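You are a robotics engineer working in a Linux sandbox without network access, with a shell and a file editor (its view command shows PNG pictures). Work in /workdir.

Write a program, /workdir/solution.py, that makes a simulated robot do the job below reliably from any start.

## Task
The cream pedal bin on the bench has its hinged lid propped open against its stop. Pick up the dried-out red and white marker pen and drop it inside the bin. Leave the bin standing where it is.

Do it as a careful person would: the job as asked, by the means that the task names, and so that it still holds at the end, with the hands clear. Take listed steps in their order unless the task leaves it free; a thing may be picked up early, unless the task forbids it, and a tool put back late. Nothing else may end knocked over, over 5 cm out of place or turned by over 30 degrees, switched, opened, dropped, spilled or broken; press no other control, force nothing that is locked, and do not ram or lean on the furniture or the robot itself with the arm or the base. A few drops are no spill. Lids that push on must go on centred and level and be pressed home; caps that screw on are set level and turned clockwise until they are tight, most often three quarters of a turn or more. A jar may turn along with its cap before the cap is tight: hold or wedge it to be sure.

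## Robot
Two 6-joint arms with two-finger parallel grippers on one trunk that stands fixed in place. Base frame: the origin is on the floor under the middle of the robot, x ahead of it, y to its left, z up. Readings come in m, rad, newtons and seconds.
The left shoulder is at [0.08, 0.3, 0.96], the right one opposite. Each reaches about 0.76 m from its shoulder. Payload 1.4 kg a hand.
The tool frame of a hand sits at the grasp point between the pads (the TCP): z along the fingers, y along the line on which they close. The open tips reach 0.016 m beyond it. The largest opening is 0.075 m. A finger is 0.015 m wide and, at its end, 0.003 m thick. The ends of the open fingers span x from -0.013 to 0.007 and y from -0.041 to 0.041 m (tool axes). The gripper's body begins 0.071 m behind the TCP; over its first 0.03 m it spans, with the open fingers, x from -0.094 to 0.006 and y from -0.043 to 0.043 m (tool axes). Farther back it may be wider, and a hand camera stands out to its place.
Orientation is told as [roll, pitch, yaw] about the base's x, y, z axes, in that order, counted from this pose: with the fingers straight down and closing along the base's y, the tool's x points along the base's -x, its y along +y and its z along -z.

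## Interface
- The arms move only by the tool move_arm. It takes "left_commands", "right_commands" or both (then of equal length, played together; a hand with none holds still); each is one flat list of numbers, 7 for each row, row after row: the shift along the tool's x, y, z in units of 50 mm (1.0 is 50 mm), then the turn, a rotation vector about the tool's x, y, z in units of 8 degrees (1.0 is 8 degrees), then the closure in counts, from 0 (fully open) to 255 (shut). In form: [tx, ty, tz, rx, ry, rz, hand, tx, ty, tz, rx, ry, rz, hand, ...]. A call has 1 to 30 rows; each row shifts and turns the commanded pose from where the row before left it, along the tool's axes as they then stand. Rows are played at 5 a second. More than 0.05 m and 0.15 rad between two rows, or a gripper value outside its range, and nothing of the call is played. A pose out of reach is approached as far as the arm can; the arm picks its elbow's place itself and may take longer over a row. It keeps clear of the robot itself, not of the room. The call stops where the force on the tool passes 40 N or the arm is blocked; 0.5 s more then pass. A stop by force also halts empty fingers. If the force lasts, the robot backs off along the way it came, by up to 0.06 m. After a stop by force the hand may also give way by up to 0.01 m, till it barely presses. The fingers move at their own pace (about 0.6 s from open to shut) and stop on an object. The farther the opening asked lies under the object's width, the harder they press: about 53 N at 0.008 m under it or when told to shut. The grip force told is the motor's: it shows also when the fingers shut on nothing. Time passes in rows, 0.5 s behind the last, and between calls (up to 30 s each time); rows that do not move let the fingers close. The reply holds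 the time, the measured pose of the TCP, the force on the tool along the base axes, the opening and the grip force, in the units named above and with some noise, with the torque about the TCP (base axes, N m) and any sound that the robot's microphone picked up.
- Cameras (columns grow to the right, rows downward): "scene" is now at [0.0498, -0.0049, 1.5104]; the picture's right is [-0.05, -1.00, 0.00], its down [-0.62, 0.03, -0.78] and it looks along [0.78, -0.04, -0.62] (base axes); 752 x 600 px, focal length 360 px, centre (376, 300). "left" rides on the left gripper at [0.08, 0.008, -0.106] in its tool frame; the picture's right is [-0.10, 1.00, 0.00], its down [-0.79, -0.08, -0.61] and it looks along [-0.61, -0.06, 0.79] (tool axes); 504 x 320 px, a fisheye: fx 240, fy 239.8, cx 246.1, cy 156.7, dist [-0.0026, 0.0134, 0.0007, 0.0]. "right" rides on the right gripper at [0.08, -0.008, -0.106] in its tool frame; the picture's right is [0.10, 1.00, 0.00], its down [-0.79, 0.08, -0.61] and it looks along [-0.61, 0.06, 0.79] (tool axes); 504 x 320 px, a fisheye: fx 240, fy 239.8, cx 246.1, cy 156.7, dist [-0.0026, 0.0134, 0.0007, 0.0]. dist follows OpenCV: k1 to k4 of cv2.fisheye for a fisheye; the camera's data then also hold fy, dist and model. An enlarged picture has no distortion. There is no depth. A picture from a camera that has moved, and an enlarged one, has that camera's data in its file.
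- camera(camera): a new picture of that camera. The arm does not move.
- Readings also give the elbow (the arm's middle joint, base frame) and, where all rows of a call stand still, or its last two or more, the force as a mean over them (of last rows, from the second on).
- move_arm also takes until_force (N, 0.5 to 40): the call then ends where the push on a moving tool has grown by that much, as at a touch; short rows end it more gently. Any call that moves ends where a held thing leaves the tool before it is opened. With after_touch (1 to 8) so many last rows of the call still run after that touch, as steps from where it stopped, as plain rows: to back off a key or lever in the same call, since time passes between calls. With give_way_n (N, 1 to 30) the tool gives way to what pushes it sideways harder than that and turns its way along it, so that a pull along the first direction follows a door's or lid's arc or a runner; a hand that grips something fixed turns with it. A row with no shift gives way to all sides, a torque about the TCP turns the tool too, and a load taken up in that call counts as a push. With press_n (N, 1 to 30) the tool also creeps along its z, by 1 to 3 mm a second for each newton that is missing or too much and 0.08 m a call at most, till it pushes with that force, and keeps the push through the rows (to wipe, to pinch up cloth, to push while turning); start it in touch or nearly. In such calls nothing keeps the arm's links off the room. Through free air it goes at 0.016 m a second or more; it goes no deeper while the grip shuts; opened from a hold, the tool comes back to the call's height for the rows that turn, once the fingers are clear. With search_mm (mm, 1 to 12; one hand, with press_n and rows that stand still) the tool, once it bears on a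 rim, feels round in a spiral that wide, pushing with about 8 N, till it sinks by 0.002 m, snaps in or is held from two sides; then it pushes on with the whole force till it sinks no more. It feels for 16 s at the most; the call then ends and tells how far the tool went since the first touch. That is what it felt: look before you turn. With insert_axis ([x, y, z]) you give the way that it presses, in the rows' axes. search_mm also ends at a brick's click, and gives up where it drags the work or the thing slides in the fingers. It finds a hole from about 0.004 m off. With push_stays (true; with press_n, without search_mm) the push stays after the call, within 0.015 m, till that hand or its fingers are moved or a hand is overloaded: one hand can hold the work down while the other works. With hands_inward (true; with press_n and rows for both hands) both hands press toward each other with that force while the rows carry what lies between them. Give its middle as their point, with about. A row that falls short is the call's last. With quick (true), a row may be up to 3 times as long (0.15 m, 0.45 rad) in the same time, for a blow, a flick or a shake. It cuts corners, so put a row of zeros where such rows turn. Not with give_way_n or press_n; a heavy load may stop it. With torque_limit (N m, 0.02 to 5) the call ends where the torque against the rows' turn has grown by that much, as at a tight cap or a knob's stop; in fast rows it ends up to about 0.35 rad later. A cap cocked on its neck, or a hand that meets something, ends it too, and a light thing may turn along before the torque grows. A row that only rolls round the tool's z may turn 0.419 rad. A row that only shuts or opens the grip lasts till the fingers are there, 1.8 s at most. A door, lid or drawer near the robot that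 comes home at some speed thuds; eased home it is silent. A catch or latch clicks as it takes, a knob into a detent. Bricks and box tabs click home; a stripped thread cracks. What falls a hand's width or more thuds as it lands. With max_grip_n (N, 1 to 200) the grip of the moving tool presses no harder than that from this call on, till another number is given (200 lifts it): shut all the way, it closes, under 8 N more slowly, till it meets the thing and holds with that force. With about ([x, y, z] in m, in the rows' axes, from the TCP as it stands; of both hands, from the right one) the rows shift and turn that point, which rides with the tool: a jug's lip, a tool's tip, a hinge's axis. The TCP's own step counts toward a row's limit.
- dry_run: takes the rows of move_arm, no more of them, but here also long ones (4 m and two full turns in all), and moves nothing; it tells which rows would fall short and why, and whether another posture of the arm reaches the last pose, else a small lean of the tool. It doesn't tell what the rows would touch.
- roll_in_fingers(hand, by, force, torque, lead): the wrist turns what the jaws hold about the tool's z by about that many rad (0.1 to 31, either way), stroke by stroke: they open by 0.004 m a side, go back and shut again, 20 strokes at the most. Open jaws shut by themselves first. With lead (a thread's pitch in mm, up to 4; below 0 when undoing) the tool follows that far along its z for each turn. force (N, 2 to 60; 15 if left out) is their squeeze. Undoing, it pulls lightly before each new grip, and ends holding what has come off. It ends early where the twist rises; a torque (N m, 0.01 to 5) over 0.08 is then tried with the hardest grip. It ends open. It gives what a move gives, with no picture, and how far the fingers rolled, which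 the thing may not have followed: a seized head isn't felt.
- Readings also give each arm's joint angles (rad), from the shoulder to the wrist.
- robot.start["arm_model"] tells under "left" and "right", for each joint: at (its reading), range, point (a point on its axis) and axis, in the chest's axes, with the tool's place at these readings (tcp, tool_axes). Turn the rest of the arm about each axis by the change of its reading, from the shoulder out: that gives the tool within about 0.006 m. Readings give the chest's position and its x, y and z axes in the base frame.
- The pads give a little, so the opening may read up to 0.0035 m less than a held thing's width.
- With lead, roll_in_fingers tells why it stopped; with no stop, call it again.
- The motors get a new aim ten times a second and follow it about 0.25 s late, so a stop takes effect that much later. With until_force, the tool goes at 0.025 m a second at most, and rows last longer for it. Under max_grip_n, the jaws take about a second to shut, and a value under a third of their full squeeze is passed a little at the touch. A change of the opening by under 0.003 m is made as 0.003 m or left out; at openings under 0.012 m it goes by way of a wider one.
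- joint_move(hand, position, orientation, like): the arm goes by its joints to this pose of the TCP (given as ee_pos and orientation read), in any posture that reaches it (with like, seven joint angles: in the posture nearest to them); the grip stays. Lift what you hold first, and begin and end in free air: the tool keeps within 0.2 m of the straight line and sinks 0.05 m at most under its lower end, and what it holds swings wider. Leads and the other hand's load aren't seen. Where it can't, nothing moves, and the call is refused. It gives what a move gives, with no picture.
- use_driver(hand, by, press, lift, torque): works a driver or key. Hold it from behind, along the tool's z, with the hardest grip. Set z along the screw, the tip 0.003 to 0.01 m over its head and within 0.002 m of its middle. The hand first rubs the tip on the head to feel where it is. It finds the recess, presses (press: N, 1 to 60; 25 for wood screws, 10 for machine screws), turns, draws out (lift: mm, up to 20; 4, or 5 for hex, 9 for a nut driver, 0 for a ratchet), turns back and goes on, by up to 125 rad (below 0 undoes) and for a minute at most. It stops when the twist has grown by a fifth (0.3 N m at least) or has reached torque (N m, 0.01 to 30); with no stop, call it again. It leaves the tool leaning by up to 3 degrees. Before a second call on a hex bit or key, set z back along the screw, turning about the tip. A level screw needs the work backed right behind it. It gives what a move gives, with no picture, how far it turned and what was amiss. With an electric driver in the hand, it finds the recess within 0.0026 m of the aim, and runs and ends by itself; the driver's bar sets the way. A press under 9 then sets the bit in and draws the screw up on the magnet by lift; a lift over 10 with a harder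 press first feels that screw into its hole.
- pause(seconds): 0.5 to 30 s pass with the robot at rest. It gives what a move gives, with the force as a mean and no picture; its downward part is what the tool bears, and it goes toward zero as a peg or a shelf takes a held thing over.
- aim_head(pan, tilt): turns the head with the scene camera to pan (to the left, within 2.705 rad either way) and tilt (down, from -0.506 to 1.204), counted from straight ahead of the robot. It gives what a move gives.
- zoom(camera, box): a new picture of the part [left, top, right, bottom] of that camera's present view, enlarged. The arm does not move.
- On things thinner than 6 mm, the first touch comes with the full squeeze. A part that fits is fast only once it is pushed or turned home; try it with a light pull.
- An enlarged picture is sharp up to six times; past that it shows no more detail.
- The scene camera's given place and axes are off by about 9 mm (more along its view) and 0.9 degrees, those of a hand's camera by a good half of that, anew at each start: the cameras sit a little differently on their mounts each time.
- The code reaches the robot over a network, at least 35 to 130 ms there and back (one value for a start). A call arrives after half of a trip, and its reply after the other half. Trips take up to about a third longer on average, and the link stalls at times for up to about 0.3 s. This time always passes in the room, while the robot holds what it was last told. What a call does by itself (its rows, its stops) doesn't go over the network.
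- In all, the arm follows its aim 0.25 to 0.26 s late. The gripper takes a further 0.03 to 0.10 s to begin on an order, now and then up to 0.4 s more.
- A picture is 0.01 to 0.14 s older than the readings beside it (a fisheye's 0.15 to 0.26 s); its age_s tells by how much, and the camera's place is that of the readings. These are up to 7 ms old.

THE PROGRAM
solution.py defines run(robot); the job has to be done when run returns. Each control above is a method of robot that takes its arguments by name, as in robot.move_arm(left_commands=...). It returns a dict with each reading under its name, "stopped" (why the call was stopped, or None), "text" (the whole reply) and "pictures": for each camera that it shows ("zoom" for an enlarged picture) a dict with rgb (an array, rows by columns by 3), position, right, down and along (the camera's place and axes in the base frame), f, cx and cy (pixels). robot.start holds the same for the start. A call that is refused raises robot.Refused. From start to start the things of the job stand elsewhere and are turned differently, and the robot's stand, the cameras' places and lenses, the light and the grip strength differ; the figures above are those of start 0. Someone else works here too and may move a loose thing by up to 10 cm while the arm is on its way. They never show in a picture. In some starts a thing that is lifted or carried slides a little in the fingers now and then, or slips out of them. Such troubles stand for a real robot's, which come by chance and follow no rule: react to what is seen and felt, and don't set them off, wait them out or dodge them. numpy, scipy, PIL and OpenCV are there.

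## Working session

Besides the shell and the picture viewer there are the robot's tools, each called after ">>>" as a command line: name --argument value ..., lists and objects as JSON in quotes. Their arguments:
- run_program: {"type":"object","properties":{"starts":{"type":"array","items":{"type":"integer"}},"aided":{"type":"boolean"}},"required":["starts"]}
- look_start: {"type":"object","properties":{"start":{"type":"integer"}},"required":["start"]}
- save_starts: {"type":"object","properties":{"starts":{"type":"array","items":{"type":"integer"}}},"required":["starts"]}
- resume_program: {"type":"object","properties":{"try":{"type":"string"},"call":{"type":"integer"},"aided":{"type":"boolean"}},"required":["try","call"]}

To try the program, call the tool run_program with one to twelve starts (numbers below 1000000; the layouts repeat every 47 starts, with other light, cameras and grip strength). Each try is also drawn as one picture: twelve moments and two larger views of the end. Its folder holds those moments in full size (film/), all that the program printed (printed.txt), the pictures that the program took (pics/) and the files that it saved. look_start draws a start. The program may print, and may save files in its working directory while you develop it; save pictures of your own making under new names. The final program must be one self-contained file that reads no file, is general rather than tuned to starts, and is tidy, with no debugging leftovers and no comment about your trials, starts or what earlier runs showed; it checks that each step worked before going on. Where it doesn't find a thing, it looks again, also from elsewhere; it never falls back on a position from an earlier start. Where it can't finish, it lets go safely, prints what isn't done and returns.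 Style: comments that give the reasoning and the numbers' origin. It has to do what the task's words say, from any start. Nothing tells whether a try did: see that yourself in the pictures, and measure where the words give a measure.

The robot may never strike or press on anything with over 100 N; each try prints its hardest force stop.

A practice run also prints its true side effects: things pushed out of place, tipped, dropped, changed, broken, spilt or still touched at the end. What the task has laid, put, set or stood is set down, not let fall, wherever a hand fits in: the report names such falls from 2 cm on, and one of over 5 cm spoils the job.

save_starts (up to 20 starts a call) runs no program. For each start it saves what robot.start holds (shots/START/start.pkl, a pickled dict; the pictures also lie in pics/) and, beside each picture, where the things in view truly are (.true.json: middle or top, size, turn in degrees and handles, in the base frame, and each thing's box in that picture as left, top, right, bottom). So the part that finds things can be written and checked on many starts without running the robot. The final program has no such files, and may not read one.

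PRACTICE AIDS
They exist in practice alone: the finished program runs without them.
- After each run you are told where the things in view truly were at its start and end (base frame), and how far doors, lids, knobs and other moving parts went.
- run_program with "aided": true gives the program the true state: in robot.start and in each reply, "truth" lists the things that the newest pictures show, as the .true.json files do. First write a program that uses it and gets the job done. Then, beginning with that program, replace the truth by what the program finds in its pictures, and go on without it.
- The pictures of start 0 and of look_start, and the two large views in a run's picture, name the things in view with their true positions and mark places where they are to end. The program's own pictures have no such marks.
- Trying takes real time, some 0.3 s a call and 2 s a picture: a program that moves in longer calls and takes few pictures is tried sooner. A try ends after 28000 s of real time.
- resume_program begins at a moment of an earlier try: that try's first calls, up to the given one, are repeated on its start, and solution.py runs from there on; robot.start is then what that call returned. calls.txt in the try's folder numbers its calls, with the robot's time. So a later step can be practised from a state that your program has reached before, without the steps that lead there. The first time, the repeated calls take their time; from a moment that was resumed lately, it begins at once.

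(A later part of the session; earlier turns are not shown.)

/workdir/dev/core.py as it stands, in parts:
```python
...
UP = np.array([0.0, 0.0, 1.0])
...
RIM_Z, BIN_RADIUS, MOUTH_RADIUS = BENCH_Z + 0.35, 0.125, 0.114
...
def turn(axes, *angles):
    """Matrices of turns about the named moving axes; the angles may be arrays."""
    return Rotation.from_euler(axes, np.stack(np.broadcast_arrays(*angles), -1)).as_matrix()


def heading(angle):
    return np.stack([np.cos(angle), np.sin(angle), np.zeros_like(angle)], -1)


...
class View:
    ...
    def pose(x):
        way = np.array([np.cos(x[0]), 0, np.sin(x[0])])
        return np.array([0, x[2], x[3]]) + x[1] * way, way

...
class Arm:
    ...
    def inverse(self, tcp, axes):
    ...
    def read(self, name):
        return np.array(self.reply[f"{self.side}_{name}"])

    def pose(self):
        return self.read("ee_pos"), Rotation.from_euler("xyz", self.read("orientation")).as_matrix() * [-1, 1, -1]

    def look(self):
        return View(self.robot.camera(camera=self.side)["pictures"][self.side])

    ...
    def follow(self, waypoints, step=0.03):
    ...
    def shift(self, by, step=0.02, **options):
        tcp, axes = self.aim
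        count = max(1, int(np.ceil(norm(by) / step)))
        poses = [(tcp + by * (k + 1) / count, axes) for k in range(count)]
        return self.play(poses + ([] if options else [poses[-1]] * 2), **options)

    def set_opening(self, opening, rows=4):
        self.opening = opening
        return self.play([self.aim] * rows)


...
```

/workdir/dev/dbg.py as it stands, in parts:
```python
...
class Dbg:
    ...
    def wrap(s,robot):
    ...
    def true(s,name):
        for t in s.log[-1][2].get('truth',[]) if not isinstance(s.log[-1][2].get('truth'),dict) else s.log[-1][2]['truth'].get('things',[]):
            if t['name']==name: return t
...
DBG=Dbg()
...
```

>>> run_program --starts '[1,48,95,142,189]' --aided true

```text
start 1: the program ran to its end; ended at 55 s after 29 calls; force stops 0; side effects: marker was dropped, not set down; picture: runs/010_start1/film.png
truly, at the start (base frame, m): marker pen middle [0.463, 0.3, 0.869], turned 99.0 degrees; pedal bin middle [0.519, 0.023, 1.032], turned -85.0 degrees; pedal middle [0.37, 0.01, 0.899], turned to -0.0 degrees (shut 0.0, open 6.0); rubber stamp middle [0.531, 0.445, 0.899], turned -90.0 degrees; bench scale tare button middle [0.714, -0.455, 0.879], slid to -0.0 (shut 0.0, open 0.002); stock card middle [0.775, -0.21, 0.86], turned -93.0 degrees; ink pad lid middle [0.733, -0.075, 0.876], turned to -0.0 degrees (shut 0.0, open 180.0); ink pad middle [0.734, -0.075, 0.865], turned -90.0 degrees; bench scale middle [0.8, -0.4, 0.869], turned -90.0 degrees; left bench cupboard door middle [0.449, -0.191, 0.486], turned to 0.0 degrees (shut 0.0, open 108.0); clip middle [0.762, -0.515, 0.928], turned to 0.0 degrees (shut 0.0, open 100.0)
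truly, at the end (base frame, m): marker pen middle [0.557, -0.005, 0.893], turned 147.0 degrees; pedal bin middle [0.519, 0.023, 1.032], turned -85.0 degrees; rubber stamp middle [0.531, 0.445, 0.899], turned -90.0 degrees; pedal middle [0.37, 0.01, 0.899], turned to -0.0 degrees (shut 0.0, open 6.0); bench scale tare button middle [0.714, -0.455, 0.879], slid to -0.0 (shut 0.0, open 0.002); stock card middle [0.775, -0.21, 0.86], turned -93.0 degrees; ink pad lid middle [0.733, -0.075, 0.876], turned to -0.0 degrees (shut 0.0, open 180.0); ink pad middle [0.734, -0.075, 0.865], turned -90.0 degrees; bench scale middle [0.8, -0.4, 0.869], turned -90.0 degrees; left bench cupboard door middle [0.449, -0.191, 0.486], turned to 0.0 degrees (shut 0.0, open 108.0); clip middle [0.762, -0.515, 0.928], turned to 0.0 degrees (shut 0.0, open 100.0); butter cracker box middle [0.728, 0.507, 0.966], turned 84.0 degrees; flap middle [0.728, 0.507, 1.072], turned to -0.0 degrees (shut 0.0, open 170.0)
truly, parts that move: pedal turns from 0 (shut) to 6 (open) degrees: -0 at the start, -0 to -0 on the way, -0 at the end; bench scale tare button slides from 0 (shut) to 2 (open) mm: -0 at the start, -0 to -0 on the way, -0 at the end; ink pad lid turns from 0 (shut) to 180 (open) degrees: -0 at the start, -0 to -0 on the way, -0 at the end; left bench cupboard door turns from 0 (shut) to 108 (open) degrees: 0 at the start, 0 to 0 on the way, 0 at the end; clip turns from 0 (shut) to 100 (open) degrees: 0 at the start, 0 to 0 on the way, 0 at the end; flap turns from 0 (shut) to 170 (open) degrees: -0 at the start, -0 to -0 on the way, -0 at the end; cash drawer slides from 0 (shut) to 270 (open) mm: 0 at the start, 0 to 0 on the way, 0 at the end; flap turns from 0 (shut) to 170 (open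) degrees: -0 at the start, -0 to -0 on the way, -0 at the end
HEIGHT 0.14257450946289807
survey bin [0.5154 0.0299] [-4.  7.] pen [0.4601 0.3083] [-3.  8.]
grasp left along 0.0 pitch/lean/skew [0. 0. 0.] gap 0.0522 cost 0.1756 q [-0.0861  0.5803  1.4893  1.0721  0.      1.3253]
route gap 0.045 ends 0.1213 0.0559 cost 0.1695 0.3284
  sight [0.458  0.3004] [-5.  0.]
grasp left along 0.0 pitch/lean/skew [0. 0. 0.] gap 0.0535 cost 0.2468 q [-0.1053  0.5777  1.4933  1.0706  0.      1.2904]
  sight [0.4711 0.2505] [-4.  9.]
Setback: the pen is no longer where it was seen
route gap 0.0547 ends 0.0696 0.1263 cost 0.1657 0.1937
survey bin [0.5153 0.0299] [-4.  7.] pen [0.4723 0.2503] [-3.  8.]
grasp left along -0.02 pitch/lean/skew [15.  0.  0.] gap 0.0452 cost 0.457 q [-0.0659  0.562   1.4868  1.0375  0.256   1.3558]
route gap 0.0455 ends 0.1272 0.0646 cost 0.1742 0.3597
  sight [0.4705 0.249 ] [-4.  7.]
grasp left along -0.02 pitch/lean/skew [15.  0.  0.] gap 0.0452 cost 0.5089 q [-0.0694  0.5528  1.5014  1.0271  0.2549  1.3358]
  sight [0.4714 0.2505] [-4.  9.]
  over target [ 2.5854  2.2397 -1.843 ]
  sight [0.4725 0.2544] [-2. 12.]
  held (array([-19.,  -0.,  15.]), -15) -> (array([-27.,  -0.,  13.]), -8) w 0.0191 true-read [ 1. -6. -2.]
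drop D 0.5285 margin 0.0911 gap 0.0341 roll 0.0 pitch 0.0 tcp [0.4964 0.0389 1.3526] q [-0.5391  0.2887  0.7076  0.5745  0.      0.    ]
route gap 0.0445 ends 0.0483 0.0778 cost 0.4274 32.8524
  held (array([-19.,  -0.,  15.]), -15) -> (array([-29.,  -0.,  14.]), -9) w 0.0191 true-read [-6. -1.  8.]
  held (array([-19.,  -0.,  15.]), -15) -> (array([-30.,  -0.,  14.]), -8) w 0.0191 true-read [-6. -2.  8.]
  DROP true from axis 0.02 err [-12.   7.  18.] offset [-2. -1.]
  t 46.9 pos [0.4968 0.0416 1.3527] err [0.4 2.7 0.1] [ 0.1 -0.1  0.4] F [1.4 0.  3.3] w 0.0502  ['heard: thud']
route gap 0.0513 ends 0.0756 0.1263 cost 0.1577 0.1888
survey bin [0.5153 0.0299] [-4.  7.] pen None None
The pen is in the bin.

start 48: the program crashed; ended at 35 s after 19 calls; force stops 0; side effects: marker is still touched; picture: runs/010_start48/film.png
truly, at the start (base frame, m): marker pen middle [0.463, 0.3, 0.869], turned 99.0 degrees; pedal bin middle [0.519, 0.023, 1.032], turned -85.0 degrees; pedal middle [0.37, 0.01, 0.899], turned to -0.0 degrees (shut 0.0, open 6.0); rubber stamp middle [0.531, 0.445, 0.899], turned -90.0 degrees; stock card middle [0.775, -0.21, 0.86], turned -93.0 degrees; ink pad lid middle [0.733, -0.075, 0.876], turned to -0.0 degrees (shut 0.0, open 180.0); ink pad middle [0.734, -0.075, 0.865], turned -90.0 degrees; bench scale middle [0.8, -0.4, 0.869], turned -90.0 degrees; left bench cupboard door middle [0.449, -0.191, 0.486], turned to 0.0 degrees (shut 0.0, open 108.0); clip middle [0.762, -0.515, 0.928], turned to 0.0 degrees (shut 0.0, open 100.0)
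truly, at the end (base frame, m): marker pen middle [0.539, 0.301, 0.933], turned 88.0 degrees; pedal bin middle [0.519, 0.023, 1.032], turned -85.0 degrees; rubber stamp middle [0.531, 0.445, 0.899], turned -90.0 degrees; chicken cracker box middle [0.724, 0.305, 0.927], turned 95.0 degrees; flap middle [0.724, 0.305, 0.994], turned to -0.0 degrees (shut 0.0, open 170.0); cash drawer middle [0.567, 0.27, 0.749], slid to 0.0 (shut 0.0, open 0.27); butter cracker box middle [0.728, 0.507, 0.966], turned 84.0 degrees; flap middle [0.728, 0.507, 1.072], turned to -0.0 degrees (shut 0.0, open 170.0); pedal middle [0.37, 0.01, 0.899], turned to -0.0 degrees (shut 0.0, open 6.0); coin middle [0.72, 0.04, 0.861], turned 60.0 degrees; graham cracker box middle [0.818, 0.477, 0.955], turned 94.0 degrees; flap middle [0.818, 0.477, 1.05], turned to -0.0 degrees (shut 0.0, open 170.0); coin middle [0.755, 0.015, 0.861], turned 110.0 degrees; coin middle [0.79, 0.04, 0.861], turned 160.0 degrees; void key middle [0.895, 0.156, 0.915], slid to -0.0 (shut 0.0, open 0.003); stock card middle [0.775, -0.21, 0.86], turned -93.0 degrees
truly, parts that move: pedal turns from 0 (shut) to 6 (open) degrees: -0 at the start, -0 to -0 on the way, -0 at the end; ink pad lid turns from 0 (shut) to 180 (open) degrees: -0 at the start, -0 to -0 on the way, -0 at the end; left bench cupboard door turns from 0 (shut) to 108 (open) degrees: 0 at the start, 0 to 0 on the way, 0 at the end; clip turns from 0 (shut) to 100 (open) degrees: 0 at the start, 0 to 0 on the way, 0 at the end; flap turns from 0 (shut) to 170 (open) degrees: -0 at the start, -0 to -0 on the way, -0 at the end; cash drawer slides from 0 (shut) to 270 (open) mm: 0 at the start, 0 to 0 on the way, 0 at the end; flap turns from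 0 (shut) to 170 (open) degrees: -0 at the start, -0 to -0 on the way, -0 at the end; flap turns from 0 (shut) to 170 (open) degrees: -0 at the start, -0 to -0 on the way, -0 at the end
HEIGHT 0.21837350251646795
survey bin [0.5187 0.0329] [-0. 10.] pen [0.4633 0.311 ] [ 0. 11.]
grasp left along 0.0 pitch/lean/skew [0. 0. 0.] gap 0.0484 cost 0.1772 q [-0.0788  0.5921  1.4703  1.0792  0.      1.3313]
route gap 0.0438 ends 0.1173 0.0557 cost 0.171 0.4251
  sight [0.4582 0.2963] [-5. -4.]
grasp left along 0.0 pitch/lean/skew [0. 0. 0.] gap 0.0493 cost 0.2953 q [-0.1155  0.5796  1.4903  1.0717  0.      1.2834]
  sight [0.5392 0.3164] [-11.  -2.]
Setback: the pen is no longer where it was seen
route gap 0.0495 ends 0.0695 0.1192 cost 0.1659 0.2775
survey bin [0.5206 0.0329] [ 2. 10.] pen [0.5528 0.3311] [ 3. 13.]
grasp left along -0.01 pitch/lean/skew [-15.   6.   0.] gap 0.0357 cost 0.7042 q [-0.0982  0.8569  1.0794  1.1192 -0.2684  1.4998]
route gap 0.03 ends 0.1326 0.03 cost 0.3044 3.1119
  sight [0.5454 0.3157] [-5. -2.]
grasp left along -0.01 pitch/lean/skew [-15.   6.   0.] gap 0.0354 cost 0.8448 q [-0.1324  0.8385  1.1119  1.118  -0.2721  1.4512]
  sight [0.5458 0.3202] [-4.  2.]
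  over target [ 1.2074 -1.9741 -2.6985]
  sight [0.5466 0.3228] [-3.  5.]
  held (array([-10.,  -0.,   8.]), 15) -> None w 0.0154 true-read [2. 3. 4.]
Traceback (most recent call last):
  File "solution.py", line 631, in run
    Job(robot).run()
    ~~~~~~~~~~~~~~^^
  File "solution.py", line 617, in run
    self.deliver(self.pick(pen))
    ~~~~~~~~~~~~^^^^^^^^^^^^^^^^
  File "solution.py", line 598, in deliver
    arm.follow(route(arm, room, drop["back"], load, carrying=True))
                                ~~~~^^^^^^^^
TypeError: 'NoneType' object is not subscriptable

start 95: the program ran to its end; ended at 40 s after 22 calls; force stops 0; side effects: none; picture: runs/010_start95/film.png
truly, at the start (base frame, m): marker pen middle [0.463, 0.3, 0.869], turned 99.0 degrees; pedal bin middle [0.519, 0.023, 1.032], turned -85.0 degrees; pedal middle [0.37, 0.01, 0.899], turned to -0.0 degrees (shut 0.0, open 6.0); rubber stamp middle [0.531, 0.445, 0.899], turned -90.0 degrees; stock card middle [0.775, -0.21, 0.86], turned -93.0 degrees; ink pad lid middle [0.733, -0.075, 0.876], turned to -0.0 degrees (shut 0.0, open 180.0); ink pad middle [0.734, -0.075, 0.865], turned -90.0 degrees; bench scale middle [0.8, -0.4, 0.869], turned -90.0 degrees; left bench cupboard door middle [0.449, -0.191, 0.486], turned to 0.0 degrees (shut 0.0, open 108.0); clip middle [0.762, -0.515, 0.928], turned to 0.0 degrees (shut 0.0, open 100.0)
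truly, at the end (base frame, m): marker pen middle [0.46, 0.048, 0.951], turned -38.0 degrees; pedal bin middle [0.519, 0.023, 1.032], turned -85.0 degrees; rubber stamp middle [0.531, 0.445, 0.899], turned -90.0 degrees; pedal middle [0.37, 0.01, 0.899], turned to -0.0 degrees (shut 0.0, open 6.0); stock card middle [0.775, -0.21, 0.86], turned -93.0 degrees; ink pad lid middle [0.733, -0.075, 0.876], turned to -0.0 degrees (shut 0.0, open 180.0); bench scale middle [0.8, -0.4, 0.869], turned -90.0 degrees; left bench cupboard door middle [0.449, -0.191, 0.486], turned to 0.0 degrees (shut 0.0, open 108.0); clip middle [0.762, -0.515, 0.928], turned to 0.0 degrees (shut 0.0, open 100.0); butter cracker box middle [0.728, 0.507, 0.966], turned 84.0 degrees; flap middle [0.728, 0.507, 1.072], turned to -0.0 degrees (shut 0.0, open 170.0)
truly, parts that move: pedal turns from 0 (shut) to 6 (open) degrees: -0 at the start, -0 to -0 on the way, -0 at the end; ink pad lid turns from 0 (shut) to 180 (open) degrees: -0 at the start, -0 to -0 on the way, -0 at the end; left bench cupboard door turns from 0 (shut) to 108 (open) degrees: 0 at the start, 0 to 0 on the way, 0 at the end; clip turns from 0 (shut) to 100 (open) degrees: 0 at the start, 0 to 0 on the way, 0 at the end; flap turns from 0 (shut) to 170 (open) degrees: -0 at the start, -0 to -0 on the way, -0 at the end; cash drawer slides from 0 (shut) to 270 (open) mm: 0 at the start, 0 to 0 on the way, 0 at the end; flap turns from 0 (shut) to 170 (open) degrees: -0 at the start, -0 to -0 on the way, -0 at the end; flap turns from 0 (shut) to 170 (open) degrees: -0 at the start, -0 to -0 on the way, -0 at the end
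HEIGHT 0.1770747658763754
survey bin [0.5287 0.0236] [10.  1.] pen [0.4716 0.3019] [9. 2.]
grasp left along 0.0 pitch/lean/skew [0. 0. 0.] gap 0.0453 cost 0.17 q [-0.0986  0.629   1.4106  1.102   0.      1.304 ]
route gap 0.044 ends 0.1213 0.0494 cost 0.1724 0.4298
  sight [0.4574 0.2996] [-6. -0.]
grasp left along 0.0 pitch/lean/skew [ 0. -3.  0.] gap 0.0429 cost 0.3185 q [-0.1011  0.6257  1.4149  1.1513  0.0147  1.2872]
  sight [0.4585 0.3005] [-4.  1.]
  over target [ 3.6857  1.027  -3.4061]
  sight [0.4605 0.302 ] [-2.  2.]
  held (array([ 0., -0.,  8.]), 0) -> (array([-3., -0.,  7.]), 10) w 0.0157 true-read [3. 1. 2.]
drop D 0.5332 margin 0.0566 gap 0.0845 roll 0.0 pitch 0.0 tcp [0.4591 0.0552 1.3871] q [-0.5503  0.3455  0.3836  0.8416  0.      0.    ]
route gap 0.0474 ends 0.0502 0.1056 cost 0.6454 20.5774
  held (array([ 0., -0.,  8.]), 0) -> (array([-3., -0.,  7.]), 10) w 0.0157 true-read [-7.  1.  3.]
  held (array([ 0., -0.,  8.]), 0) -> (array([-4., -0.,  7.]), 9) w 0.0157 true-read [-7. -2.  3.]
  DROP true from axis 0.067 err [-12.  -3.   7.] offset [-14.  -2.]
  t 31.6 pos [0.4592 0.0548 1.3892] err [ 0.1 -0.4  2.1] [ 0.1 -0.5  0.2] F [-1.7 -0.4 -1.9] w 0.0496  ['heard: thud']
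route gap 0.068 ends 0.1269 0.1263 cost 0.1566 0.1566
survey bin [0.5287 0.0235] [10.  1.] pen None None
The pen is in the bin.

start 142: the program ran to its end; ended at 40 s after 22 calls; force stops 0; side effects: none; picture: runs/010_start142/film.png
truly, at the start (base frame, m): marker pen middle [0.463, 0.3, 0.869], turned 99.0 degrees; pedal bin middle [0.519, 0.023, 1.032], turned -85.0 degrees; pedal middle [0.37, 0.01, 0.899], turned to -0.0 degrees (shut 0.0, open 6.0); rubber stamp middle [0.531, 0.445, 0.899], turned -90.0 degrees; stock card middle [0.775, -0.21, 0.86], turned -93.0 degrees; ink pad lid middle [0.733, -0.075, 0.876], turned to -0.0 degrees (shut 0.0, open 180.0); ink pad middle [0.734, -0.075, 0.865], turned -90.0 degrees; bench scale middle [0.8, -0.4, 0.869], turned -90.0 degrees; left bench cupboard door middle [0.449, -0.191, 0.486], turned to 0.0 degrees (shut 0.0, open 108.0); clip middle [0.762, -0.515, 0.928], turned to 0.0 degrees (shut 0.0, open 100.0)
truly, at the end (base frame, m): marker pen middle [0.471, 0.047, 0.951], turned 17.0 degrees; pedal bin middle [0.519, 0.023, 1.032], turned -85.0 degrees; rubber stamp middle [0.531, 0.445, 0.899], turned -90.0 degrees; pedal middle [0.37, 0.01, 0.899], turned to -0.0 degrees (shut 0.0, open 6.0); stock card middle [0.775, -0.21, 0.86], turned -93.0 degrees; ink pad lid middle [0.733, -0.075, 0.876], turned to -0.0 degrees (shut 0.0, open 180.0); bench scale middle [0.8, -0.4, 0.869], turned -90.0 degrees; left bench cupboard door middle [0.449, -0.191, 0.486], turned to 0.0 degrees (shut 0.0, open 108.0); clip middle [0.762, -0.515, 0.928], turned to 0.0 degrees (shut 0.0, open 100.0); butter cracker box middle [0.728, 0.507, 0.966], turned 84.0 degrees; flap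 middle [0.728, 0.507, 1.072], turned to -0.0 degrees (shut 0.0, open 170.0)
truly, parts that move: pedal turns from 0 (shut) to 6 (open) degrees: -0 at the start, -0 to -0 on the way, -0 at the end; ink pad lid turns from 0 (shut) to 180 (open) degrees: -0 at the start, -0 to -0 on the way, -0 at the end; left bench cupboard door turns from 0 (shut) to 108 (open) degrees: 0 at the start, 0 to 0 on the way, 0 at the end; clip turns from 0 (shut) to 100 (open) degrees: 0 at the start, 0 to 0 on the way, 0 at the end; flap turns from 0 (shut) to 170 (open) degrees: -0 at the start, -0 to -0 on the way, -0 at the end; cash drawer slides from 0 (shut) to 270 (open) mm: 0 at the start, 0 to 0 on the way, 0 at the end; flap turns from 0 (shut) to 170 (open) degrees: -0 at the start, -0 to -0 on the way, -0 at the end; flap turns from 0 (shut) to 170 (open) degrees: -0 at the start, -0 to -0 on the way, -0 at the end
HEIGHT 0.12089605122373279
survey bin [0.5128 0.0271] [-6.  4.] pen [0.4563 0.304 ] [-7.  4.]
grasp left along 0.0 pitch/lean/skew [0. 0. 0.] gap 0.0529 cost 0.1733 q [-0.0976  0.567   1.5103  1.0643  0.      1.3166]
route gap 0.0442 ends 0.1164 0.0547 cost 0.169 0.3674
  sight [0.4538 0.3035] [-9.  3.]
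grasp left along 0.0 pitch/lean/skew [0. 0. 0.] gap 0.0539 cost 0.2254 q [-0.0987  0.5618  1.5185  1.0613  0.      1.2888]
  sight [0.4554 0.3042] [-8.  4.]
  over target [ 1.8432  1.4537 -1.8   ]
  sight [0.4572 0.3057] [-6.  6.]
  held (array([0., 0., 7.]), 0) -> (array([-4., -0.,  6.]), 9) w 0.0157 true-read [ 2. -2.  3.]
drop D 0.5268 margin 0.076 gap 0.0286 roll 0.0 pitch 0.0 tcp [0.4718 0.0499 1.3309] q [-0.5458  0.0755  1.0905  0.4048  0.      0.    ]
route gap 0.0438 ends 0.0516 0.0494 cost 0.5021 30.0091
  held (array([0., 0., 7.]), 0) -> (array([-5., -0.,  6.]), 8) w 0.0157 true-read [-6.  1.  7.]
  held (array([0., 0., 7.]), 0) -> (array([-6., -0.,  6.]), 9) w 0.0157 true-read [-8. -2.  6.]
  DROP true from axis 0.056 err [-19.   4.   8.] offset [-3. -0.]
  t 32.0 pos [0.4703 0.0526 1.3265] err [-1.5  2.7 -4.4] [0.9 0.8 0.4] F [-2.4  0.6 -2.9] w 0.0496  ['heard: thud']
route gap 0.0554 ends 0.0919 0.1263 cost 0.1611 0.3267
survey bin [0.5123 0.0271] [-7.  4.] pen None None
The pen is in the bin.

start 189: the program crashed; ended at 34 s after 19 calls; force stops 0; side effects: marker is still touched; picture: runs/010_start189/film.png
truly, at the start (base frame, m): marker pen middle [0.463, 0.3, 0.869], turned 99.0 degrees; pedal bin middle [0.519, 0.023, 1.032], turned -85.0 degrees; pedal middle [0.37, 0.01, 0.899], turned to -0.0 degrees (shut 0.0, open 6.0); rubber stamp middle [0.531, 0.445, 0.899], turned -90.0 degrees; bench scale tare button middle [0.714, -0.455, 0.879], slid to -0.0 (shut 0.0, open 0.002); stock card middle [0.775, -0.21, 0.86], turned -93.0 degrees; ink pad lid middle [0.733, -0.075, 0.876], turned to -0.0 degrees (shut 0.0, open 180.0); ink pad middle [0.734, -0.075, 0.865], turned -90.0 degrees; bench scale middle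 [0.8, -0.4, 0.869], turned -90.0 degrees; left bench cupboard door middle [0.449, -0.191, 0.486], turned to 0.0 degrees (shut 0.0, open 108.0); clip middle [0.762, -0.515, 0.928], turned to 0.0 degrees (shut 0.0, open 100.0)
truly, at the end (base frame, m): marker pen middle [0.511, 0.295, 0.935], turned 96.0 degrees; pedal bin middle [0.519, 0.023, 1.032], turned -85.0 degrees; rubber stamp middle [0.531, 0.445, 0.899], turned -90.0 degrees; cash drawer middle [0.567, 0.27, 0.749], slid to 0.0 (shut 0.0, open 0.27); chicken cracker box middle [0.724, 0.305, 0.927], turned 95.0 degrees; flap middle [0.724, 0.305, 0.994], turned to -0.0 degrees (shut 0.0, open 170.0); butter cracker box middle [0.728, 0.507, 0.966], turned 84.0 degrees; pedal middle [0.37, 0.01, 0.899], turned to -0.0 degrees (shut 0.0, open 6.0); flap middle [0.728, 0.507, 1.072], turned to -0.0 degrees (shut 0.0, open 170.0); coin middle [0.72, 0.04, 0.861], turned 60.0 degrees; bench scale tare button middle [0.714, -0.455, 0.879], slid to -0.0 (shut 0.0, open 0.002); graham cracker box middle [0.818, 0.477, 0.955], turned 94.0 degrees; flap middle [0.818, 0.477, 1.05], turned to -0.0 degrees (shut 0.0, open 170.0); stock card middle [0.775, -0.21, 0.86], turned -93.0 degrees; coin middle [0.79, 0.04, 0.861], turned 160.0 degrees; ink pad lid middle [0.733, -0.075, 0.876], turned to -0.0 degrees (shut 0.0, open 180.0)
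truly, parts that move: pedal turns from 0 (shut) to 6 (open) degrees: -0 at the start, -0 to -0 on the way, -0 at the end; bench scale tare button slides from 0 (shut) to 2 (open) mm: -0 at the start, -0 to -0 on the way, -0 at the end; ink pad lid turns from 0 (shut) to 180 (open) degrees: -0 at the start, -0 to -0 on the way, -0 at the end; left bench cupboard door turns from 0 (shut) to 108 (open) degrees: 0 at the start, 0 to 0 on the way, 0 at the end; clip turns from 0 (shut) to 100 (open) degrees: 0 at the start, 0 to 0 on the way, 0 at the end; flap turns from 0 (shut) to 170 (open) degrees: -0 at the start, -0 to -0 on the way, -0 at the end; cash drawer slides from 0 (shut) to 270 (open) mm: 0 at the start, 0 to 0 on the way, 0 at the end; flap turns from 0 (shut) to 170 (open) degrees: -0 at the start, -0 to -0 on the way, -0 at the end
HEIGHT 0.1926792371754892
survey bin [0.5088 0.0274] [-10.   4.] pen [0.4554 0.3045] [-8.  5.]
grasp left along 0.0 pitch/lean/skew [0. 0. 0.] gap 0.0529 cost 0.1757 q [-0.0967  0.5617  1.5187  1.0612  0.      1.3256]
route gap 0.0446 ends 0.1213 0.0543 cost 0.1691 0.3463
  sight [0.4624 0.3057] [-1.  6.]
grasp left along 0.0 pitch/lean/skew [0. 0. 0.] gap 0.0535 cost 0.297 q [-0.0916  0.5923  1.4701  1.0793  0.      1.3075]
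  sight None None
Setback: the pen is no longer where it was seen
route gap 0.0577 ends 0.068 0.1263 cost 0.1672 0.1699
survey bin [0.5097 0.0273] [-9.  4.] pen [0.5098 0.3106] [-7.  5.]
grasp left along -0.01 pitch/lean/skew [-10.   6.   0.] gap 0.0363 cost 0.5438 q [-0.1241  0.7093  1.3115  1.0602 -0.1941  1.3314]
route gap 0.034 ends 0.128 0.034 cost 0.2302 2.7962
  sight [0.5155 0.3115] [-1.  5.]
grasp left along -0.01 pitch/lean/skew [-10.   6.   0.] gap 0.0372 cost 0.6365 q [-0.1206  0.7404  1.2583  1.0857 -0.1952  1.3134]
  sight [0.5174 0.3145] [0. 8.]
  over target [ 2.1382 -2.9668 -2.3519]
  sight [0.5191 0.3147] [2. 9.]
  held (array([-10.,  -0.,   8.]), 10) -> (array([-8.,  0.,  6.]), 22) w 0.0156 true-read [ 2. -4.  1.]
Traceback (most recent call last):
  File "solution.py", line 631, in run
    Job(robot).run()
    ~~~~~~~~~~~~~~^^
  File "solution.py", line 617, in run
    self.deliver(self.pick(pen))
    ~~~~~~~~~~~~^^^^^^^^^^^^^^^^
  File "solution.py", line 598, in deliver
    arm.follow(route(arm, room, drop["back"], load, carrying=True))
                                ~~~~^^^^^^^^
TypeError: 'NoneType' object is not subscriptable
```

```bash
cd /workdir && cat runs/010_start95/calls.txt | tr '\n' ';' && cat > dev/exp.py <<'EOF'
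import sys
s=open('dev/core.py').read()+open('dev/dbg.py').read()+f'''
def run(robot):
    robot=DBG.wrap(robot); arm=Arm(robot,'left') if 'left_ee_pos' in robot.start else None
    if arm is None:
        r=robot.pause(seconds=0.5)
        class R: start=r
        arm=Arm(R,'left'); arm.robot=robot
    arm.opening=0
    b=np.array([0.519,0.023,0]); d=b-arm.base; az=np.arctan2(d[1],d[0])
    axes=turn("ZYZ",az,np.pi/2-np.radians({sys.argv[3]}),np.radians({sys.argv[2]}))
    p=b+(RIM_Z+{sys.argv[1]})*UP-0.035*heading(az)
    print(arm.inverse(p,axes))
    arm.follow([arm.inverse(p+0.04*UP-0.03*heading(az),axes),arm.inverse(p,axes)])
    arm.look(); print(DBG.true('marker pen')['centre'], arm.pose()[0])
    arm.set_opening(0.05,10); print(arm.reply['text'][-30:])
    arm.shift(0.03*UP-0.08*heading(az))
'''
open('solution.py','w').write(s)
EOF
python dev/exp.py 0.07 75 0
```

```text
1 2.0 s move_arm;2 4.4 s move_arm;3 4.4 s camera;4 9.6 s move_arm;5 9.7 s camera;6 11.9 s move_arm;7 11.9 s camera;8 14.4 s move_arm;9 14.4 s camera;10 17.0 s move_arm;11 19.1 s move_arm;12 19.2 s camera;13 26.0 s move_arm;14 27.4 s move_arm;15 27.4 s camera;16 29.5 s move_arm;17 29.5 s camera;18 29.6 s camera;19 31.6 s move_arm;20 33.4 s move_arm;21 39.5 s move_arm;22 39.6 s camera;
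```

>>> resume_program --try "010_start95" --call 13 --aided true

```text
start 95: the program ran to its end; ended at 34 s after 4 calls; force stops 0; side effects: marker is still touched; picture: runs/011_start95/film.png
truly, at the start (base frame, m): marker pen middle [0.463, 0.3, 0.869], turned 99.0 degrees; pedal bin middle [0.519, 0.023, 1.032], turned -85.0 degrees; pedal middle [0.37, 0.01, 0.899], turned to -0.0 degrees (shut 0.0, open 6.0); rubber stamp middle [0.531, 0.445, 0.899], turned -90.0 degrees; stock card middle [0.775, -0.21, 0.86], turned -93.0 degrees; ink pad lid middle [0.733, -0.075, 0.876], turned to -0.0 degrees (shut 0.0, open 180.0); ink pad middle [0.734, -0.075, 0.865], turned -90.0 degrees; bench scale middle [0.8, -0.4, 0.869], turned -90.0 degrees; left bench cupboard door middle [0.449, -0.191, 0.486], turned to 0.0 degrees (shut 0.0, open 108.0); clip middle [0.762, -0.515, 0.928], turned to 0.0 degrees (shut 0.0, open 100.0)
truly, at the end (base frame, m): marker pen middle [0.416, 0.075, 1.304], turned 57.0 degrees; pedal bin middle [0.519, 0.023, 1.032], turned -85.0 degrees; pedal bin lid middle [0.666, 0.036, 1.334], turned to 94.0 degrees (shut 0.0, open 94.0); pedal middle [0.37, 0.01, 0.899], turned to -0.0 degrees (shut 0.0, open 6.0); stock card middle [0.775, -0.21, 0.86], turned -93.0 degrees; ink pad lid middle [0.733, -0.075, 0.876], turned to -0.0 degrees (shut 0.0, open 180.0); bench scale middle [0.8, -0.4, 0.869], turned -90.0 degrees; left bench cupboard door middle [0.449, -0.191, 0.486], turned to 0.0 degrees (shut 0.0, open 108.0); clip middle [0.762, -0.515, 0.928], turned to 0.0 degrees (shut 0.0, open 100.0)
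truly, parts that move: pedal turns from 0 (shut) to 6 (open) degrees: -0 at the start, -0 to -0 on the way, -0 at the end; ink pad lid turns from 0 (shut) to 180 (open) degrees: -0 at the start, -0 to -0 on the way, -0 at the end; left bench cupboard door turns from 0 (shut) to 108 (open) degrees: 0 at the start, 0 to 0 on the way, 0 at the end; clip turns from 0 (shut) to 100 (open) degrees: 0 at the start, 0 to 0 on the way, 0 at the end; flap turns from 0 (shut) to 170 (open) degrees: -0 at the start, -0 to -0 on the way, -0 at the end; cash drawer slides from 0 (shut) to 270 (open) mm: 0 at the start, 0 to 0 on the way, 0 at the end; flap turns from 0 (shut) to 170 (open) degrees: -0 at the start, -0 to -0 on the way, -0 at the end; flap turns from 0 (shut) to 170 (open) degrees: -0 at the start, -0 to -0 on the way, -0 at the end
[-0.6692  0.0016  1.5389  0.0303 -0.1263  1.309 ]
[0.479, 0.035, 1.291] [0.4836 0.0408 1.2838]
head pan, tilt: [0.012, 0.696]
```

```bash
cd /workdir && python dev/exp.py 0.05 25 0
```

```text
(no output)
```

>>> resume_program --try "010_start95" --call 13 --aided true

```text
start 95: the program ran to its end; ended at 33 s after 4 calls; force stops 0; side effects: none; picture: runs/012_start95/film.png
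truly, at the start (base frame, m): marker pen middle [0.463, 0.3, 0.869], turned 99.0 degrees; pedal bin middle [0.519, 0.023, 1.032], turned -85.0 degrees; pedal middle [0.37, 0.01, 0.899], turned to -0.0 degrees (shut 0.0, open 6.0); rubber stamp middle [0.531, 0.445, 0.899], turned -90.0 degrees; stock card middle [0.775, -0.21, 0.86], turned -93.0 degrees; ink pad lid middle [0.733, -0.075, 0.876], turned to -0.0 degrees (shut 0.0, open 180.0); ink pad middle [0.734, -0.075, 0.865], turned -90.0 degrees; bench scale middle [0.8, -0.4, 0.869], turned -90.0 degrees; left bench cupboard door middle [0.449, -0.191, 0.486], turned to 0.0 degrees (shut 0.0, open 108.0); clip middle [0.762, -0.515, 0.928], turned to 0.0 degrees (shut 0.0, open 100.0)
truly, at the end (base frame, m): marker pen middle [0.487, 0.089, 0.943], turned -80.0 degrees; pedal bin middle [0.519, 0.023, 1.032], turned -85.0 degrees; pedal bin lid middle [0.666, 0.036, 1.334], turned to 94.0 degrees (shut 0.0, open 94.0); pedal middle [0.37, 0.01, 0.899], turned to -0.0 degrees (shut 0.0, open 6.0); stock card middle [0.775, -0.21, 0.86], turned -93.0 degrees; ink pad lid middle [0.733, -0.075, 0.876], turned to -0.0 degrees (shut 0.0, open 180.0); bench scale middle [0.8, -0.4, 0.869], turned -90.0 degrees; left bench cupboard door middle [0.449, -0.191, 0.486], turned to 0.0 degrees (shut 0.0, open 108.0); clip middle [0.762, -0.515, 0.928], turned to 0.0 degrees (shut 0.0, open 100.0)
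truly, parts that move: pedal turns from 0 (shut) to 6 (open) degrees: -0 at the start, -0 to -0 on the way, -0 at the end; ink pad lid turns from 0 (shut) to 180 (open) degrees: -0 at the start, -0 to -0 on the way, -0 at the end; left bench cupboard door turns from 0 (shut) to 108 (open) degrees: 0 at the start, 0 to 0 on the way, 0 at the end; clip turns from 0 (shut) to 100 (open) degrees: 0 at the start, 0 to 0 on the way, 0 at the end; pedal bin lid turns from 0 (shut) to 94 (open) degrees: 94 at the start, 94 to 94 on the way, 94 at the end
[-0.5985  0.0029  1.5025  0.0654 -0.0555  0.4363]
[0.483, 0.037, 1.272] [0.4848 0.0414 1.2647]
  t 31.3 pos [0.4848 0.0413 1.2645] err [-4.2  0.2  4.5] [-0.8  0.1 -0.4] F [-0.7 -0.1  0.2] w 0.0496  ['heard: thud']
lt: [0.012, 0.696]
heard: thud
```

```bash
cd /workdir && python dev/exp.py 0.06 0 -20
```

```text
(no output)
```

>>> resume_program --try "010_start95" --call 13 --aided true

```text
start 95: the program ran to its end; ended at 33 s after 4 calls; force stops 0; side effects: none; picture: runs/013_start95/film.png
truly, at the start (base frame, m): marker pen middle [0.463, 0.3, 0.869], turned 99.0 degrees; pedal bin middle [0.519, 0.023, 1.032], turned -85.0 degrees; pedal middle [0.37, 0.01, 0.899], turned to -0.0 degrees (shut 0.0, open 6.0); rubber stamp middle [0.531, 0.445, 0.899], turned -90.0 degrees; stock card middle [0.775, -0.21, 0.86], turned -93.0 degrees; ink pad lid middle [0.733, -0.075, 0.876], turned to -0.0 degrees (shut 0.0, open 180.0); ink pad middle [0.734, -0.075, 0.865], turned -90.0 degrees; bench scale middle [0.8, -0.4, 0.869], turned -90.0 degrees; left bench cupboard door middle [0.449, -0.191, 0.486], turned to 0.0 degrees (shut 0.0, open 108.0); clip middle [0.762, -0.515,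 0.928], turned to 0.0 degrees (shut 0.0, open 100.0)
truly, at the end (base frame, m): marker pen middle [0.547, -0.002, 0.893], turned 146.0 degrees; pedal bin middle [0.519, 0.023, 1.032], turned -85.0 degrees; pedal bin lid middle [0.666, 0.036, 1.334], turned to 94.0 degrees (shut 0.0, open 94.0); pedal middle [0.37, 0.01, 0.899], turned to -0.0 degrees (shut 0.0, open 6.0); stock card middle [0.775, -0.21, 0.86], turned -93.0 degrees; ink pad lid middle [0.733, -0.075, 0.876], turned to -0.0 degrees (shut 0.0, open 180.0); bench scale middle [0.8, -0.4, 0.869], turned -90.0 degrees; left bench cupboard door middle [0.449, -0.191, 0.486], turned to 0.0 degrees (shut 0.0, open 108.0); clip middle [0.762, -0.515, 0.928], turned to 0.0 degrees (shut 0.0, open 100.0)
truly, parts that move: pedal turns from 0 (shut) to 6 (open) degrees: -0 at the start, -0 to -0 on the way, -0 at the end; ink pad lid turns from 0 (shut) to 180 (open) degrees: -0 at the start, -0 to -0 on the way, -0 at the end; left bench cupboard door turns from 0 (shut) to 108 (open) degrees: 0 at the start, 0 to 0 on the way, 0 at the end; clip turns from 0 (shut) to 100 (open) degrees: 0 at the start, 0 to 0 on the way, 0 at the end; pedal bin lid turns from 0 (shut) to 94 (open) degrees: 94 at the start, 94 to 94 on the way, 94 at the end
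[-0.543   0.4172  0.5276  0.9751  0.      0.    ]
[0.488, 0.038, 1.274] [0.4864 0.043  1.2701]
  t 31.2 pos [0.4881 0.0413 1.2663] err [-0.9  0.2 -3.7] [ 0.3  0.4 -0.1] F [ 0.9 -0.1 -1.2] w 0.0496  ['heard: thud']
lt: [0.012, 0.696]
heard: thud
```

```bash
cd /workdir && python dev/exp.py 0.112 0 -15
```

```text
(no output)
```

>>> resume_program --try "010_start95" --call 13 --aided true

```text
start 95: the program ran to its end; ended at 33 s after 4 calls; force stops 0; side effects: none; picture: runs/014_start95/film.png
truly, at the start (base frame, m): marker pen middle [0.463, 0.3, 0.869], turned 99.0 degrees; pedal bin middle [0.519, 0.023, 1.032], turned -85.0 degrees; pedal middle [0.37, 0.01, 0.899], turned to -0.0 degrees (shut 0.0, open 6.0); rubber stamp middle [0.531, 0.445, 0.899], turned -90.0 degrees; stock card middle [0.775, -0.21, 0.86], turned -93.0 degrees; ink pad lid middle [0.733, -0.075, 0.876], turned to -0.0 degrees (shut 0.0, open 180.0); ink pad middle [0.734, -0.075, 0.865], turned -90.0 degrees; bench scale middle [0.8, -0.4, 0.869], turned -90.0 degrees; left bench cupboard door middle [0.449, -0.191, 0.486], turned to 0.0 degrees (shut 0.0, open 108.0); clip middle [0.762, -0.515, 0.928], turned to 0.0 degrees (shut 0.0, open 100.0)
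truly, at the end (base frame, m): marker pen middle [0.532, 0.001, 0.893], turned 143.0 degrees; pedal bin middle [0.519, 0.023, 1.032], turned -85.0 degrees; pedal bin lid middle [0.666, 0.036, 1.334], turned to 94.0 degrees (shut 0.0, open 94.0); pedal middle [0.37, 0.01, 0.899], turned to -0.0 degrees (shut 0.0, open 6.0); stock card middle [0.775, -0.21, 0.86], turned -93.0 degrees; ink pad lid middle [0.733, -0.075, 0.876], turned to -0.0 degrees (shut 0.0, open 180.0); bench scale middle [0.8, -0.4, 0.869], turned -90.0 degrees; left bench cupboard door middle [0.449, -0.191, 0.486], turned to 0.0 degrees (shut 0.0, open 108.0); clip middle [0.762, -0.515, 0.928], turned to 0.0 degrees (shut 0.0, open 100.0)
truly, parts that move: pedal turns from 0 (shut) to 6 (open) degrees: -0 at the start, -0 to -0 on the way, -0 at the end; ink pad lid turns from 0 (shut) to 180 (open) degrees: -0 at the start, -0 to -0 on the way, -0 at the end; left bench cupboard door turns from 0 (shut) to 108 (open) degrees: 0 at the start, 0 to 0 on the way, 0 at the end; clip turns from 0 (shut) to 100 (open) degrees: 0 at the start, 0 to 0 on the way, 0 at the end; pedal bin lid turns from 0 (shut) to 94 (open) degrees: 94 at the start, 94 to 94 on the way, 94 at the end
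[-0.543   0.5089  0.2402  1.0835  0.      0.    ]
[0.477, 0.041, 1.309] [0.4773 0.0476 1.3049]
  t 31.1 pos [0.4793 0.0454 1.3024] err [-2.2 -0.3 -3.7] [ 0.1  0.5 -0.3] F [ 1.  -1.6  0.9] w 0.0496  ['heard: thud']
lt: [0.012, 0.696]
heard: thud
```

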